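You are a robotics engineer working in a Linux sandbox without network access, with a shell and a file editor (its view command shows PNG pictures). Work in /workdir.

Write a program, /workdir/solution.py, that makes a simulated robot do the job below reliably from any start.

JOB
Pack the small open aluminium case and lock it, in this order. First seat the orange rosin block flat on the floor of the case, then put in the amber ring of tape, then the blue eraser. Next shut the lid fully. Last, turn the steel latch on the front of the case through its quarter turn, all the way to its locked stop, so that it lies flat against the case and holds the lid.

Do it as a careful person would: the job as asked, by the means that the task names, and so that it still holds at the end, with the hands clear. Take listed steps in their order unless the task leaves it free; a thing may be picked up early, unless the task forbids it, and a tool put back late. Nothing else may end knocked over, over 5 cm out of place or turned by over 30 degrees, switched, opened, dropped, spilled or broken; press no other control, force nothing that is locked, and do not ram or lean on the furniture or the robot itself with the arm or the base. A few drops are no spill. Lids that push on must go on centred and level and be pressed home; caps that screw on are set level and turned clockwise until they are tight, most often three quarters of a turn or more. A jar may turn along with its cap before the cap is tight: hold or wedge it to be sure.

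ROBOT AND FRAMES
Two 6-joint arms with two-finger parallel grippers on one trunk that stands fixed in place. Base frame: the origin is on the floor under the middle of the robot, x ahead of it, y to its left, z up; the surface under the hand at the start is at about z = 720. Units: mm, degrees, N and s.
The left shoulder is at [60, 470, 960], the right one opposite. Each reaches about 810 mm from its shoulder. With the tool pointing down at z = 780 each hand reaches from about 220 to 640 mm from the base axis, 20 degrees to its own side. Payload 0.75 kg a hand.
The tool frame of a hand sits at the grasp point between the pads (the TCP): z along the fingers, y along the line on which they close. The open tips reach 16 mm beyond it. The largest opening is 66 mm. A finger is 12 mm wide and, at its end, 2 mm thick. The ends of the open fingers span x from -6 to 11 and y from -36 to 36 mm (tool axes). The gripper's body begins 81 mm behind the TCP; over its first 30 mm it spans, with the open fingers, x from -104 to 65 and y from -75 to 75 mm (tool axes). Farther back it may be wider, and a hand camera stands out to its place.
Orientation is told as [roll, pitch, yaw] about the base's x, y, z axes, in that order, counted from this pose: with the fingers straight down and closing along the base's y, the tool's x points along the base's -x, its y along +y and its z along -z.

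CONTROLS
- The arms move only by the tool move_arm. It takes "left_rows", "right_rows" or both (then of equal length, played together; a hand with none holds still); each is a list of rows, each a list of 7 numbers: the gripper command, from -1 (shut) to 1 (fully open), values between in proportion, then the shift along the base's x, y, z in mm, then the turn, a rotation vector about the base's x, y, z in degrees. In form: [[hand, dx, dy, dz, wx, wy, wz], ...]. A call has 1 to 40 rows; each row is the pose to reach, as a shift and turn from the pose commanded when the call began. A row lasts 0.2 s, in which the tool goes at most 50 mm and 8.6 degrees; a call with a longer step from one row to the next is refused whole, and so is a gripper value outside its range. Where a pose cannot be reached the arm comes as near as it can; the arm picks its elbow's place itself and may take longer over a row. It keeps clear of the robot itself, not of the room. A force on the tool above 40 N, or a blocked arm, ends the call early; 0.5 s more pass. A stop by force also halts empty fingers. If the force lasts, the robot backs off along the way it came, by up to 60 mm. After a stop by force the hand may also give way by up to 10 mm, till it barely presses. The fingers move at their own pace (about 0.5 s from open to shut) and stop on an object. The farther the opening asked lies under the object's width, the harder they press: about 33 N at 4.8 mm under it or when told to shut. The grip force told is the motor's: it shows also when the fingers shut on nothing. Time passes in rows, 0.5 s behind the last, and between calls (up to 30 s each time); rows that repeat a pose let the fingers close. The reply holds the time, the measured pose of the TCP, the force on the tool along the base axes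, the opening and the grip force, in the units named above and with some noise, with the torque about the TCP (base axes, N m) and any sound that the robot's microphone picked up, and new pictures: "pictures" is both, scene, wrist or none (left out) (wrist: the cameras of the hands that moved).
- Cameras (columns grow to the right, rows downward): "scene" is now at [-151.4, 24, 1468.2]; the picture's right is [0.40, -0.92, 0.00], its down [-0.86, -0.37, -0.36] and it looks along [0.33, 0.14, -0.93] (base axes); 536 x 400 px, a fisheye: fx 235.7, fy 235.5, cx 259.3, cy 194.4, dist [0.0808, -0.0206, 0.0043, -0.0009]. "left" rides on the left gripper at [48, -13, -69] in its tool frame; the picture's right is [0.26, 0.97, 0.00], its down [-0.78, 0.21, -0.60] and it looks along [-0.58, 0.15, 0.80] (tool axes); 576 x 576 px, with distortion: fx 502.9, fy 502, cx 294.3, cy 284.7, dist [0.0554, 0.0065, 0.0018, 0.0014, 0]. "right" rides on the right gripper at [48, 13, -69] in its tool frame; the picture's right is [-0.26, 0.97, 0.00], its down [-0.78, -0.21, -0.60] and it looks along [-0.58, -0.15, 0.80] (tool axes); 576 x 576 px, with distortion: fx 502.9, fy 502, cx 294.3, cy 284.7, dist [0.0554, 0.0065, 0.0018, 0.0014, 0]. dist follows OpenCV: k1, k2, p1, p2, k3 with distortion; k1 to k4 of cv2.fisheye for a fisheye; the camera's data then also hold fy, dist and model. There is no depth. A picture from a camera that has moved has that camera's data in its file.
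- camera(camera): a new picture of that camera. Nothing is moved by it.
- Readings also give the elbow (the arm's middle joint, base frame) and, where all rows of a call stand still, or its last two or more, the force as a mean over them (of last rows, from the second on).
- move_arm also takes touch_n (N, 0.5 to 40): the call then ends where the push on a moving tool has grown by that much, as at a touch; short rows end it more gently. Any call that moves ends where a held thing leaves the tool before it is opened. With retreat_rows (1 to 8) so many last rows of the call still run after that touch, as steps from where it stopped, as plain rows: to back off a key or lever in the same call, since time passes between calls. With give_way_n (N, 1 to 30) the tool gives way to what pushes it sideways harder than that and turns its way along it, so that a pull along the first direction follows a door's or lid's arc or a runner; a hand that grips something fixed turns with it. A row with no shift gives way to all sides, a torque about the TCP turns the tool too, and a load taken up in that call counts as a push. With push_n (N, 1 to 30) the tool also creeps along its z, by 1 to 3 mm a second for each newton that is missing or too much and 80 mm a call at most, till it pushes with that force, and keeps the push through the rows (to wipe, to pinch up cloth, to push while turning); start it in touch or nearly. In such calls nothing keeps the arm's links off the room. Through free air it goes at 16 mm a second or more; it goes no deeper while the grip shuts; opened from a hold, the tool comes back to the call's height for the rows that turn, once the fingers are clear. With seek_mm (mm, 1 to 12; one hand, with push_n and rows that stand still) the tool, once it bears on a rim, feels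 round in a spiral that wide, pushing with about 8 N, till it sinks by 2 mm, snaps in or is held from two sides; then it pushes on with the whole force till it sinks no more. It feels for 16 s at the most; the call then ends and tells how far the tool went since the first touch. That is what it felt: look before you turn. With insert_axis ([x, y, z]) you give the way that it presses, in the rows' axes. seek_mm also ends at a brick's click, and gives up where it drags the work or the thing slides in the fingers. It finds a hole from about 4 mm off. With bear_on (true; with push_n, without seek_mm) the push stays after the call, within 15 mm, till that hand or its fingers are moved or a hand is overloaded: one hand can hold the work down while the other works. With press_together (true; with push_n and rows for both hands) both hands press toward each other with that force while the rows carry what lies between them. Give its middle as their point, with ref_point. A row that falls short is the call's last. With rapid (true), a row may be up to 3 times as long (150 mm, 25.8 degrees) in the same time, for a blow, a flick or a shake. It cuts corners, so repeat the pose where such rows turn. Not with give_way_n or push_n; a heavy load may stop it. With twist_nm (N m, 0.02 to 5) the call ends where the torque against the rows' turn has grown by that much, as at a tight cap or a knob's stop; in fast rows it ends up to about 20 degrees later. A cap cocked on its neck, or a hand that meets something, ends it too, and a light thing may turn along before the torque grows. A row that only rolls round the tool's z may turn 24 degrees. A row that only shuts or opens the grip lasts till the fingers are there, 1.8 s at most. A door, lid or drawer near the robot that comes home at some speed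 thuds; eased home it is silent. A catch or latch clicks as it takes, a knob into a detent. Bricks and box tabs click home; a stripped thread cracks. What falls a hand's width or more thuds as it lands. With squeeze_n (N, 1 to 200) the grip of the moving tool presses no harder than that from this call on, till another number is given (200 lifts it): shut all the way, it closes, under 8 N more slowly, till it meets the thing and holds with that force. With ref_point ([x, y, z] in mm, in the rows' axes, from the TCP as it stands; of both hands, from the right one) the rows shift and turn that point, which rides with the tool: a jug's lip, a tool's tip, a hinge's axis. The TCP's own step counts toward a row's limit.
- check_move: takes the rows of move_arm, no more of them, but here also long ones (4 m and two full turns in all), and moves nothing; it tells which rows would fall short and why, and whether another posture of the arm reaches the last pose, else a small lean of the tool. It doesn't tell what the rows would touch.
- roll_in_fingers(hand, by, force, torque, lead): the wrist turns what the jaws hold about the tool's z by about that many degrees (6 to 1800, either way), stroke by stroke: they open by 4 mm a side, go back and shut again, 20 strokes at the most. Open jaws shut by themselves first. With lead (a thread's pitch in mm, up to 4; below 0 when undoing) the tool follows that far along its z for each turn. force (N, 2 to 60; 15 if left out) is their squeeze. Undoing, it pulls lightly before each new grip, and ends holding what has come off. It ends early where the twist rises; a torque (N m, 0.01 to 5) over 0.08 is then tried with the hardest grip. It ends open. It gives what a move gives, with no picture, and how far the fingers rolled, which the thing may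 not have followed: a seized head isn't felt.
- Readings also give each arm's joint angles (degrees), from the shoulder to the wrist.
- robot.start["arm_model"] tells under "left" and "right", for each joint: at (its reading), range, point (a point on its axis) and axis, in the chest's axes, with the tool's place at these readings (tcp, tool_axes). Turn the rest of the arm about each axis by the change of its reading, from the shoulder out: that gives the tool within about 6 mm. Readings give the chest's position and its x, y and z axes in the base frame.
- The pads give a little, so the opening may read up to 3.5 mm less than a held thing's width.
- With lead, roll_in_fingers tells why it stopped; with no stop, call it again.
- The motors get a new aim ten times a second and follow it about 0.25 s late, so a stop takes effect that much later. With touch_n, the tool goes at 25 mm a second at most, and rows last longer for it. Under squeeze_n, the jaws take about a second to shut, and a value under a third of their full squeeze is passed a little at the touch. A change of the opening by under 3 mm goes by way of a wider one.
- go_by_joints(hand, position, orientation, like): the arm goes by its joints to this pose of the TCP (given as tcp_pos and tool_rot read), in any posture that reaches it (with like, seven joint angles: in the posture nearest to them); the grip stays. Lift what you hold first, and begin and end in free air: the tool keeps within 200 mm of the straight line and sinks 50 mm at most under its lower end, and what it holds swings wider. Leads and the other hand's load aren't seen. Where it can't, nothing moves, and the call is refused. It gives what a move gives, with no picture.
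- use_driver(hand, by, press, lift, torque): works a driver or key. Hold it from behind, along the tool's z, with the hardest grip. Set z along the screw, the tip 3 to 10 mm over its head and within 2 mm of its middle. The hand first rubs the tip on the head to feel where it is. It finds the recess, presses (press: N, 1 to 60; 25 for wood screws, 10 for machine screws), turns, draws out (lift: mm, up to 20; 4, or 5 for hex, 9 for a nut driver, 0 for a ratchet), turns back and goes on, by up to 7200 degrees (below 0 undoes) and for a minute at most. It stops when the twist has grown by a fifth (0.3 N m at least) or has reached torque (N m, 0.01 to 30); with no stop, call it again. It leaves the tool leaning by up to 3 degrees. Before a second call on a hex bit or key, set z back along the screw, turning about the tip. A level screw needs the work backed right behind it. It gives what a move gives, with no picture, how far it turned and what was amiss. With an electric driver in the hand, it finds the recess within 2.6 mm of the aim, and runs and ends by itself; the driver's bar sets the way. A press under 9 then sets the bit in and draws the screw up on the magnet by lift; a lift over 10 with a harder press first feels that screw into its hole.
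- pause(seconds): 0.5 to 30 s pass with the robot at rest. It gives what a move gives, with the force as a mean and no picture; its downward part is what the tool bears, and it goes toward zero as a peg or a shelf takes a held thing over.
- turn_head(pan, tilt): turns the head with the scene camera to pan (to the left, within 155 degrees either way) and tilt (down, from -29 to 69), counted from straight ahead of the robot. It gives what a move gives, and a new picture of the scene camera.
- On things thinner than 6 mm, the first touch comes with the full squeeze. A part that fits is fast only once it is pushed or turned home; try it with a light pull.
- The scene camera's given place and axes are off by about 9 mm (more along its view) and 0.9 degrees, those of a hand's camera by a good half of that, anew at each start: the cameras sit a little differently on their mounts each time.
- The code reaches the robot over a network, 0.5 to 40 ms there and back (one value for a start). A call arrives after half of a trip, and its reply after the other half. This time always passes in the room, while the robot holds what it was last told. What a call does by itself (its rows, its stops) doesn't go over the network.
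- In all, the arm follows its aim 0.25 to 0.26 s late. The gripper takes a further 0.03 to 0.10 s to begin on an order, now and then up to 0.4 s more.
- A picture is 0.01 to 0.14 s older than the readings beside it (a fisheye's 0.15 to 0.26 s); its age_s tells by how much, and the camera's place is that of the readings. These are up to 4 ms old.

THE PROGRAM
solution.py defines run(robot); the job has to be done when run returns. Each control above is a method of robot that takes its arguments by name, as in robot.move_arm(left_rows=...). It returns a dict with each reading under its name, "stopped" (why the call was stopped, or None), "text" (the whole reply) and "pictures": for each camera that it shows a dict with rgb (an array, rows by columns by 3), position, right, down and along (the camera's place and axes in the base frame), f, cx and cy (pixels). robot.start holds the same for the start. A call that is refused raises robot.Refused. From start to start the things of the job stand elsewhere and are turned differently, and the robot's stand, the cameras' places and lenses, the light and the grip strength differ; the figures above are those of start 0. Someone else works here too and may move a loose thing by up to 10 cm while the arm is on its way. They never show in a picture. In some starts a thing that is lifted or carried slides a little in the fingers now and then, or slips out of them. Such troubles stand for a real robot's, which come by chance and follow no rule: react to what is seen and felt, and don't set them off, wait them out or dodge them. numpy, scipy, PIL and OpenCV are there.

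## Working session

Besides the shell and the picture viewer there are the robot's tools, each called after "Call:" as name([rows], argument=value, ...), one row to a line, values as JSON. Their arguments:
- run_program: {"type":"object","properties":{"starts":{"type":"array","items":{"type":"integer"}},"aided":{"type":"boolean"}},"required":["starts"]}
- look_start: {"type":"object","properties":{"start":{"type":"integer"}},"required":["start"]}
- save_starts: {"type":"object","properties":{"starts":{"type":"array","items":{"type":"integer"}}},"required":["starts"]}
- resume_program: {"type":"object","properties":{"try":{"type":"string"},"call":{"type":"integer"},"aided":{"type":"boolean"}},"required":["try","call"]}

Start 0 reads:
time_s: 0.0
left_tcp_pos: [274.3, 96.2, 1073.1]
left_tool_rot: [0.7, 0.3, 0.0]
left_ft_force: [-0.3, 0.4, -0.2]
left_torque: [-0.04, 0.02, 0.02]
left_width: 66.0
left_gripper_force: 0.0
left_joint angles: [60.2, 15.1, 0.0, 67.5, -0.1, 98.1, 60.2]
left_elbow: [125.4, 351.0, 1232.1]
right_tcp_pos: [317.1, -158.1, 1037.5]
right_tool_rot: [-0.5, 0.5, 0.1]
right_ft_force: [0.0, -0.1, -0.2]
right_torque: [0.06, -0.04, 0.03]
right_width: 66.0
right_gripper_force: 0.1
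right_joint angles: [50.5, 9.2, 0.0, 82.5, 0.1, 89.0, 50.4]
right_elbow: [128.1, -384.9, 1246.6]
chest position: [0.1, -0.1, 960.1]
chest axes: [[1.0, 0.0, 0.0], [0.0, 1.0, 0.0], [0.0, 0.0, 1.0]]
head pan, tilt: [23.4, 68.8]
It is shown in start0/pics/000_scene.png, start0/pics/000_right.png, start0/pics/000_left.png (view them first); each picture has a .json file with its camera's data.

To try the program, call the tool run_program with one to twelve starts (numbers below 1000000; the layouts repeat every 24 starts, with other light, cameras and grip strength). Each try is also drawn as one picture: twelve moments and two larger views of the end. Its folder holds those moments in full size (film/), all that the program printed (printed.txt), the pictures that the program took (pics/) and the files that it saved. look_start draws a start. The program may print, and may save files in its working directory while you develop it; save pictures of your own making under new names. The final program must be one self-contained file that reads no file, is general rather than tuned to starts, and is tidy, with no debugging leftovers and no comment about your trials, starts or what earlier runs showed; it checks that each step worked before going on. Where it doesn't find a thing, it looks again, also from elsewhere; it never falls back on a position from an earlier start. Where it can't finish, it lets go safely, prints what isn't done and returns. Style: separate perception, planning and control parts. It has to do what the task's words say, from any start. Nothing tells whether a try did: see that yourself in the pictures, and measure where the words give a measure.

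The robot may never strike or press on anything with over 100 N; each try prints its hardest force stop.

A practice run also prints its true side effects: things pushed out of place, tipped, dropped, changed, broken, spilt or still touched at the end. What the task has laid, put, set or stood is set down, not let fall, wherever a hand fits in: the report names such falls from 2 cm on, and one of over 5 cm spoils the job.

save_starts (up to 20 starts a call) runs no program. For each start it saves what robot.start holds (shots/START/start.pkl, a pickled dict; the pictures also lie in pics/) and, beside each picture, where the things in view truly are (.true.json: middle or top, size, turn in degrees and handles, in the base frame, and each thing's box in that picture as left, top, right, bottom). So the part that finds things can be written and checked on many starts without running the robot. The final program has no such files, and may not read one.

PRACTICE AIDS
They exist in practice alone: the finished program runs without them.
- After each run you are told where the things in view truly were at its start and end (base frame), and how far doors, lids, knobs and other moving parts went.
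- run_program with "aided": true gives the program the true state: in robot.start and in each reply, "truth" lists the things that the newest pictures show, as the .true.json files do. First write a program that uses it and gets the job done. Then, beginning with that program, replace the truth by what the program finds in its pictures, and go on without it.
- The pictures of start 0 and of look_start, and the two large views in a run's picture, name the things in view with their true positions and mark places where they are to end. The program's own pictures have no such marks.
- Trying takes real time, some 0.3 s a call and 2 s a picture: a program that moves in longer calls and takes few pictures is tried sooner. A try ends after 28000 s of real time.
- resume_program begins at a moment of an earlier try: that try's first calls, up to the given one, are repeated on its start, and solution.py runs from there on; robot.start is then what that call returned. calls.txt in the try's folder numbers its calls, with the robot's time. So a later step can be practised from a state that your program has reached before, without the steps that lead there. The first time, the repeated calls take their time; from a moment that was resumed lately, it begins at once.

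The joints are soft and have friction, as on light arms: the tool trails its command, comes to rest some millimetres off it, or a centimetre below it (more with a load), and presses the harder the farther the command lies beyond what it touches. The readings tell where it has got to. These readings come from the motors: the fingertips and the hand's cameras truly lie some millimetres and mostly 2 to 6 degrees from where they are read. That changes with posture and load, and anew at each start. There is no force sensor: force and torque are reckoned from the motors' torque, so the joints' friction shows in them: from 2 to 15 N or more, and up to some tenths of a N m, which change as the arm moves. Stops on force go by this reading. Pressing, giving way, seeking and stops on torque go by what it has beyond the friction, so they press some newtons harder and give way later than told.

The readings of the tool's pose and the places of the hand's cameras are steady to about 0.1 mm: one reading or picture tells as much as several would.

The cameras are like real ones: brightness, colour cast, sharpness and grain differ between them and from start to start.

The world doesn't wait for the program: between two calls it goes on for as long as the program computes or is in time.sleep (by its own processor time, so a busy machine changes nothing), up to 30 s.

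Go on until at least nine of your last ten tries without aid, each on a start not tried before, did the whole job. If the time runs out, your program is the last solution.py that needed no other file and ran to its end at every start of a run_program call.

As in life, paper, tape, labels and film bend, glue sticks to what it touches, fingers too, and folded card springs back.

```bash
cd /workdir; ls -laR . | head -50; cat start0/pics/*.json; nproc; python3 -c "import cv2,scipy,numpy;print(cv2.__version__,scipy.__version__,numpy.__version__)"; pip list 2>/dev/null
```

```text
.:
total 16
drwxr-xr-x  4 agent agent 4096 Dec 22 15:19 .
drwxr-xr-x 22 root  root  4096 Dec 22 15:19 ..
drwxr-xr-x  2 agent agent 4096 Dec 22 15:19 pics
drwxr-xr-x  3 agent agent 4096 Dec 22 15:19 start0

./pics:
total 8
drwxr-xr-x 2 agent agent 4096 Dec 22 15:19 .
drwxr-xr-x 4 agent agent 4096 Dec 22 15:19 ..

./start0:
total 12
drwxr-xr-x 3 agent agent 4096 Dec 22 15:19 .
drwxr-xr-x 4 agent agent 4096 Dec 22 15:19 ..
drwxr-xr-x 2 agent agent 4096 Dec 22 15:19 pics

./start0/pics:
total 1092
drwxr-xr-x 2 agent agent   4096 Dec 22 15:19 .
drwxr-xr-x 3 agent agent   4096 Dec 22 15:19 ..
-rw-r--r-- 1 agent agent    271 Jan  1  1970 000_left.json
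-rw-r--r-- 1 agent agent 425766 Jan  1  1970 000_left.png
-rw-r--r-- 1 agent agent    275 Jan  1  1970 000_right.json
-rw-r--r-- 1 agent agent 374337 Jan  1  1970 000_right.png
-rw-r--r-- 1 agent agent    272 Jan  1  1970 000_scene.json
-rw-r--r-- 1 agent agent 294357 Jan  1  1970 000_scene.png
{"position": [226.6, 82.4, 1142.5], "right": [-0.2563, 0.9665, 0.012], "down": [0.7778, 0.1989, 0.5963], "along": [0.5739, 0.1622, -0.8028], "f": 502.9, "cx": 294.3, "cy": 284.7, "fy": 502.0, "dist": [0.0554, 0.0065, 0.0018, 0.0014, 0], "model": "radial", "age_s": 0.025}{"position": [269.2, -144.9, 1106.9], "right": [0.2551, 0.9669, -0.0107], "down": [0.7801, -0.1993, 0.593], "along": [0.5712, -0.1597, -0.8051], "f": 502.9, "cx": 294.3, "cy": 284.7, "fy": 502.0, "dist": [0.0554, 0.0065, 0.0018, 0.0014, 0], "model": "radial", "age_s": 0.031}{"position": [-151.4, 24.0, 1468.2], "right": [0.3971, -0.9178, 0.0], "down": [-0.8554, -0.3701, -0.3624], "along": [0.3326, 0.1439, -0.932], "f": 235.7, "cx": 259.3, "cy": 194.4, "fy": 235.5, "dist": [0.0808, -0.0206, 0.0043, -0.0009], "model": "fisheye", "age_s": 0.183}2
4.12.0 1.16.1 2.3.5
```

View /workdir/start0/pics/000_scene.png

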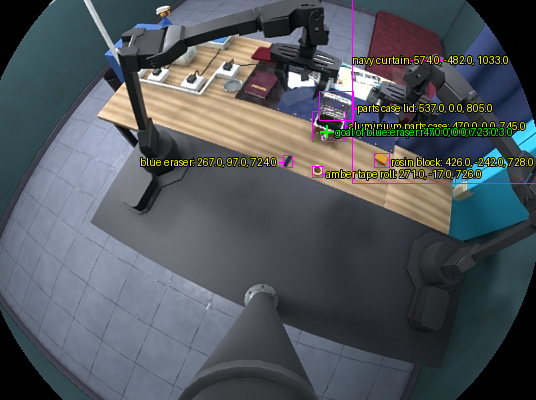

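View /workdir/start0/pics/000_right.png

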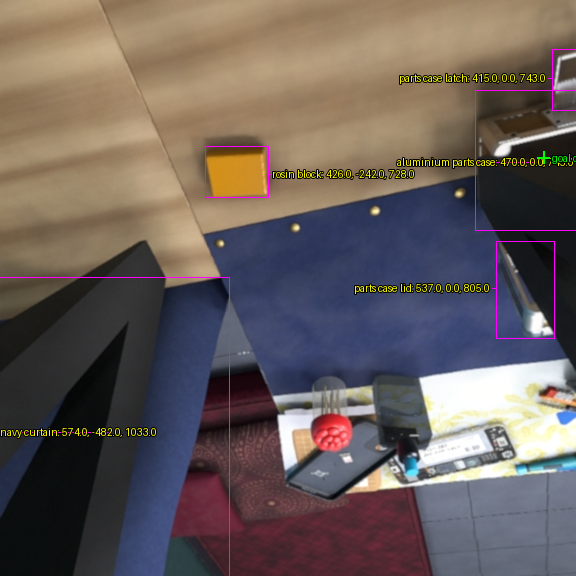

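View /workdir/start0/pics/000_left.png

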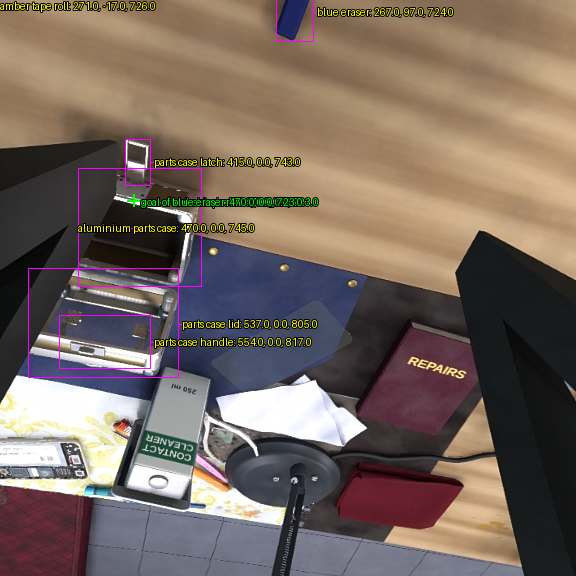

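Call:
save_starts(starts=[0,1,2,3,4,5,6,7,8,9,10,11,12,13,14,15,16,17,18,19])

```text
shots/0: start.pkl, pics/000_scene.true.json, pics/000_right.true.json, pics/000_left.true.json
shots/1: start.pkl, pics/000_scene.true.json, pics/000_right.true.json, pics/000_left.true.json
shots/2: start.pkl, pics/000_scene.true.json, pics/000_right.true.json, pics/000_left.true.json
shots/3: start.pkl, pics/000_scene.true.json, pics/000_right.true.json, pics/000_left.true.json
shots/4: start.pkl, pics/000_scene.true.json, pics/000_right.true.json, pics/000_left.true.json
shots/5: start.pkl, pics/000_scene.true.json, pics/000_right.true.json, pics/000_left.true.json
shots/6: start.pkl, pics/000_scene.true.json, pics/000_right.true.json, pics/000_left.true.json
shots/7: start.pkl, pics/000_scene.true.json, pics/000_right.true.json, pics/000_left.true.json
shots/8: start.pkl, pics/000_scene.true.json, pics/000_right.true.json, pics/000_left.true.json
shots/9: start.pkl, pics/000_scene.true.json, pics/000_right.true.json, pics/000_left.true.json
shots/10: start.pkl, pics/000_scene.true.json, pics/000_right.true.json, pics/000_left.true.json
shots/11: start.pkl, pics/000_scene.true.json, pics/000_right.true.json, pics/000_left.true.json
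shots/12: start.pkl, pics/000_scene.true.json, pics/000_right.true.json, pics/000_left.true.json
shots/13: start.pkl, pics/000_scene.true.json, pics/000_right.true.json, pics/000_left.true.json
shots/14: start.pkl, pics/000_scene.true.json, pics/000_right.true.json, pics/000_left.true.json
shots/15: start.pkl, pics/000_scene.true.json, pics/000_right.true.json, pics/000_left.true.json
shots/16: start.pkl, pics/000_scene.true.json, pics/000_right.true.json, pics/000_left.true.json
shots/17: start.pkl, pics/000_scene.true.json, pics/000_right.true.json, pics/000_left.true.json
shots/18: start.pkl, pics/000_scene.true.json, pics/000_right.true.json, pics/000_left.true.json
shots/19: start.pkl, pics/000_scene.true.json, pics/000_right.true.json, pics/000_left.true.json
```

```bash
cd /workdir; ls shots shots/0 shots/0/pics; cat shots/0/pics/*.true.json
```

```text
shots:
0
1
10
11
12
13
14
15
16
17
18
19
2
3
4
5
6
7
8
9

shots/0:
pics
start.pkl

shots/0/pics:
000_left.json
000_left.png
000_left.true.json
000_right.json
000_right.png
000_right.true.json
000_scene.json
000_scene.png
000_scene.true.json
{"time_s": 0.0, "things": [{"name": "rosin block", "centre": [426.0, -242.0, 728.0], "size": [36.0, 46.0, 16.0], "yaw": 169.0, "tilt": 0, "foot_top_z": [720.0, 736.0]}, {"name": "parts case", "top": [470.0, 0.0, 723.0], "size": [92.0, 60.0], "yaw": -90.0}, {"name": "amber tape roll", "centre": [271.0, -17.0, 726.0], "size": [40.0, 39.0, 12.0], "yaw": 30.0, "tilt": 0, "foot_top_z": [720.0, 732.0], "box": [128, -12, 147, -9]}, {"name": "blue eraser", "centre": [267.0, 97.0, 724.0], "size": [50.0, 16.0, 8.0], "yaw": -7.0, "tilt": 0, "foot_top_z": [720.0, 728.0], "box": [276, -11, 313, 41]}, {"name": "parts case lid", "centre": [537.0, 0.0, 805.0], "handles": [[540.0, -30.0, 843.0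]], "moves": "turns", "axis": [0.0, 1.0, 0.0], "pivot": [509.0, 0.0, 770.0], "now": 100.0, "shut_open": [0.0, 100.0], "box": [28, 268, 178, 377]}, {"name": "parts case latch", "centre": [415.0, 0.0, 743.0], "handles": [[393.0, 0.0, 746.0]], "moves": "turns", "axis": [0.0, -1.0, 0.0], "pivot": [429.0, 0.0, 742.0], "now": 80.0, "shut_open": [0.0, 80.0], "box": [125, 139, 150, 185]}, {"name": "parts case handle", "centre": [554.0, 0.0, 817.0], "handles": [[556.0, 0.0, 834.0]], "moves": "turns", "axis": [0.0, 1.0, 0.0], "pivot": [549.0, 0.0, 791.0], "now": 0.0, "shut_open": [0.0, 178.0], "box": [59, 315, 150, 368]}, {"name": "aluminium parts case", "centre": [470.0, 0.0, 745.0], "size": [108.0, 76.0, 50.0], "yaw": -90.0, "tilt": 0, "foot_top_z": [720.0, 770.0], "box": [78, 168, 201, 286]}, {"name": "navy curtain", "centre": [574.0, -482.0, 1033.0], "corners": [[558.0, -334.0, 1033.0], [555.0, -656.0, 528.0], [566.0, -659.0, 1702.0], [587.0, -305.0, 1910.0]], "top_z": 1910.0, "own_corners": [[554.0, -649.0, 153.0], [583.0, -308.0, 154.0], [587.0, -305.0, 1910.0], [569.0, -650.0, 1910.0]], "lies_open": 0.02}]}{"time_s": 0.0, "things": [{"name": "rosin block", "centre": [426.0, -242.0, 728.0], "size": [36.0, 46.0, 16.0], "yaw": 169.0, "tilt": 0, "foot_top_z": [720.0, 736.0], "box": [205, 146, 268, 197]}, {"name": "parts case", "top": [470.0, 0.0, 723.0], "size": [92.0, 60.0], "yaw": -90.0}, {"name": "amber tape roll", "centre": [271.0, -17.0, 726.0], "size": [40.0, 39.0, 12.0], "yaw": 30.0, "tilt": 0, "foot_top_z": [720.0, 732.0]}, {"name": "blue eraser", "centre": [267.0, 97.0, 724.0], "size": [50.0, 16.0, 8.0], "yaw": -7.0, "tilt": 0, "foot_top_z": [720.0, 728.0]}, {"name": "parts case lid", "centre": [537.0, 0.0, 805.0], "handles": [[540.0, -30.0, 843.0]], "moves": "turns",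 "axis": [0.0, 1.0, 0.0], "pivot": [509.0, 0.0, 770.0], "now": 100.0, "shut_open": [0.0, 100.0], "box": [496, 241, 554, 338]}, {"name": "parts case latch", "centre": [415.0, 0.0, 743.0], "handles": [[393.0, 0.0, 746.0]], "moves": "turns", "axis": [0.0, -1.0, 0.0], "pivot": [429.0, 0.0, 742.0], "now": 80.0, "shut_open": [0.0, 80.0], "box": [552, 49, 588, 110]}, {"name": "parts case handle", "centre": [554.0, 0.0, 817.0], "handles": [[556.0, 0.0, 834.0]], "moves": "turns", "axis": [0.0, 1.0, 0.0], "pivot": [549.0, 0.0, 791.0], "now": 0.0, "shut_open": [0.0, 178.0]}, {"name": "aluminium parts case", "centre": [470.0, 0.0, 745.0], "size": [108.0, 76.0, 50.0], "yaw": -90.0, "tilt": 0, "foot_top_z": [720.0, 770.0], "box": [475, 90, 594, 230]}, {"name": "navy curtain", "centre": [574.0, -482.0, 1033.0], "corners": [[558.0, -334.0, 1033.0], [555.0, -656.0, 528.0], [566.0, -659.0, 1702.0], [587.0, -305.0, 1910.0]], "top_z": 1910.0, "own_corners": [[554.0, -649.0, 153.0], [583.0, -308.0, 154.0], [587.0, -305.0, 1910.0], [569.0, -650.0, 1910.0]], "lies_open": 0.02, "box": [-8, 277, 229, 588]}]}{"time_s": 0.0, "things": [{"name": "rosin block", "centre": [426.0, -242.0, 728.0], "size": [36.0, 46.0, 16.0], "yaw": 169.0, "tilt": 0, "foot_top_z": [720.0, 736.0], "box": [374, 153, 389, 167]}, {"name": "parts case", "top": [470.0, 0.0, 723.0], "size": [92.0, 60.0], "yaw": -90.0}, {"name": "amber tape roll", "centre": [271.0, -17.0, 726.0], "size": [40.0, 39.0, 12.0], "yaw": 30.0, "tilt": 0, "foot_top_z": [720.0, 732.0], "box": [312, 166, 322, 177]}, {"name": "blue eraser", "centre": [267.0, 97.0, 724.0], "size": [50.0, 16.0, 8.0], "yaw": -7.0, "tilt": 0, "foot_top_z": [720.0, 728.0], "box": [283, 155, 292, 167]}, {"name": "parts case lid", "centre": [537.0, 0.0, 805.0], "handles": [[540.0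, -30.0, 843.0]], "moves": "turns", "axis": [0.0, 1.0, 0.0], "pivot": [509.0, 0.0, 770.0], "now": 100.0, "shut_open": [0.0, 100.0], "box": [319, 91, 353, 120]}, {"name": "parts case latch", "centre": [415.0, 0.0, 743.0], "handles": [[393.0, 0.0, 746.0]], "moves": "turns", "axis": [0.0, -1.0, 0.0], "pivot": [429.0, 0.0, 742.0], "now": 80.0, "shut_open": [0.0, 80.0]}, {"name": "parts case handle", "centre": [554.0, 0.0, 817.0], "handles": [[556.0, 0.0, 834.0]], "moves": "turns", "axis": [0.0, 1.0, 0.0], "pivot": [549.0, 0.0, 791.0], "now": 0.0, "shut_open": [0.0, 178.0]}, {"name": "aluminium parts case", "centre": [470.0, 0.0, 745.0], "size": [108.0, 76.0, 50.0], "yaw": -90.0, "tilt": 0, "foot_top_z": [720.0, 770.0], "box": [312, 111, 345, 141]}, {"name": "navy curtain", "centre": [574.0, -482.0, 1033.0], "corners": [[558.0, -334.0, 1033.0], [555.0, -656.0, 528.0], [566.0, -659.0, 1702.0], [587.0, -305.0, 1910.0]], "top_z": 1910.0, "own_corners": [[554.0, -649.0, 153.0], [583.0, -308.0, 154.0], [587.0, -305.0, 1910.0], [569.0, -650.0, 1910.0]], "lies_open": 0.02, "box": [352, -62, 547, 183]}]}
```

Call:
save_starts(starts=[20,21,22,23,24,25,26,27])

```text
shots/20: start.pkl, pics/000_scene.true.json, pics/000_right.true.json, pics/000_left.true.json
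shots/21: start.pkl, pics/000_scene.true.json, pics/000_right.true.json, pics/000_left.true.json
shots/22: start.pkl, pics/000_scene.true.json, pics/000_right.true.json, pics/000_left.true.json
shots/23: start.pkl, pics/000_scene.true.json, pics/000_right.true.json, pics/000_left.true.json
shots/24: start.pkl, pics/000_scene.true.json, pics/000_right.true.json, pics/000_left.true.json
shots/25: start.pkl, pics/000_scene.true.json, pics/000_right.true.json, pics/000_left.true.json
shots/26: start.pkl, pics/000_scene.true.json, pics/000_right.true.json, pics/000_left.true.json
shots/27: start.pkl, pics/000_scene.true.json, pics/000_right.true.json, pics/000_left.true.json
```

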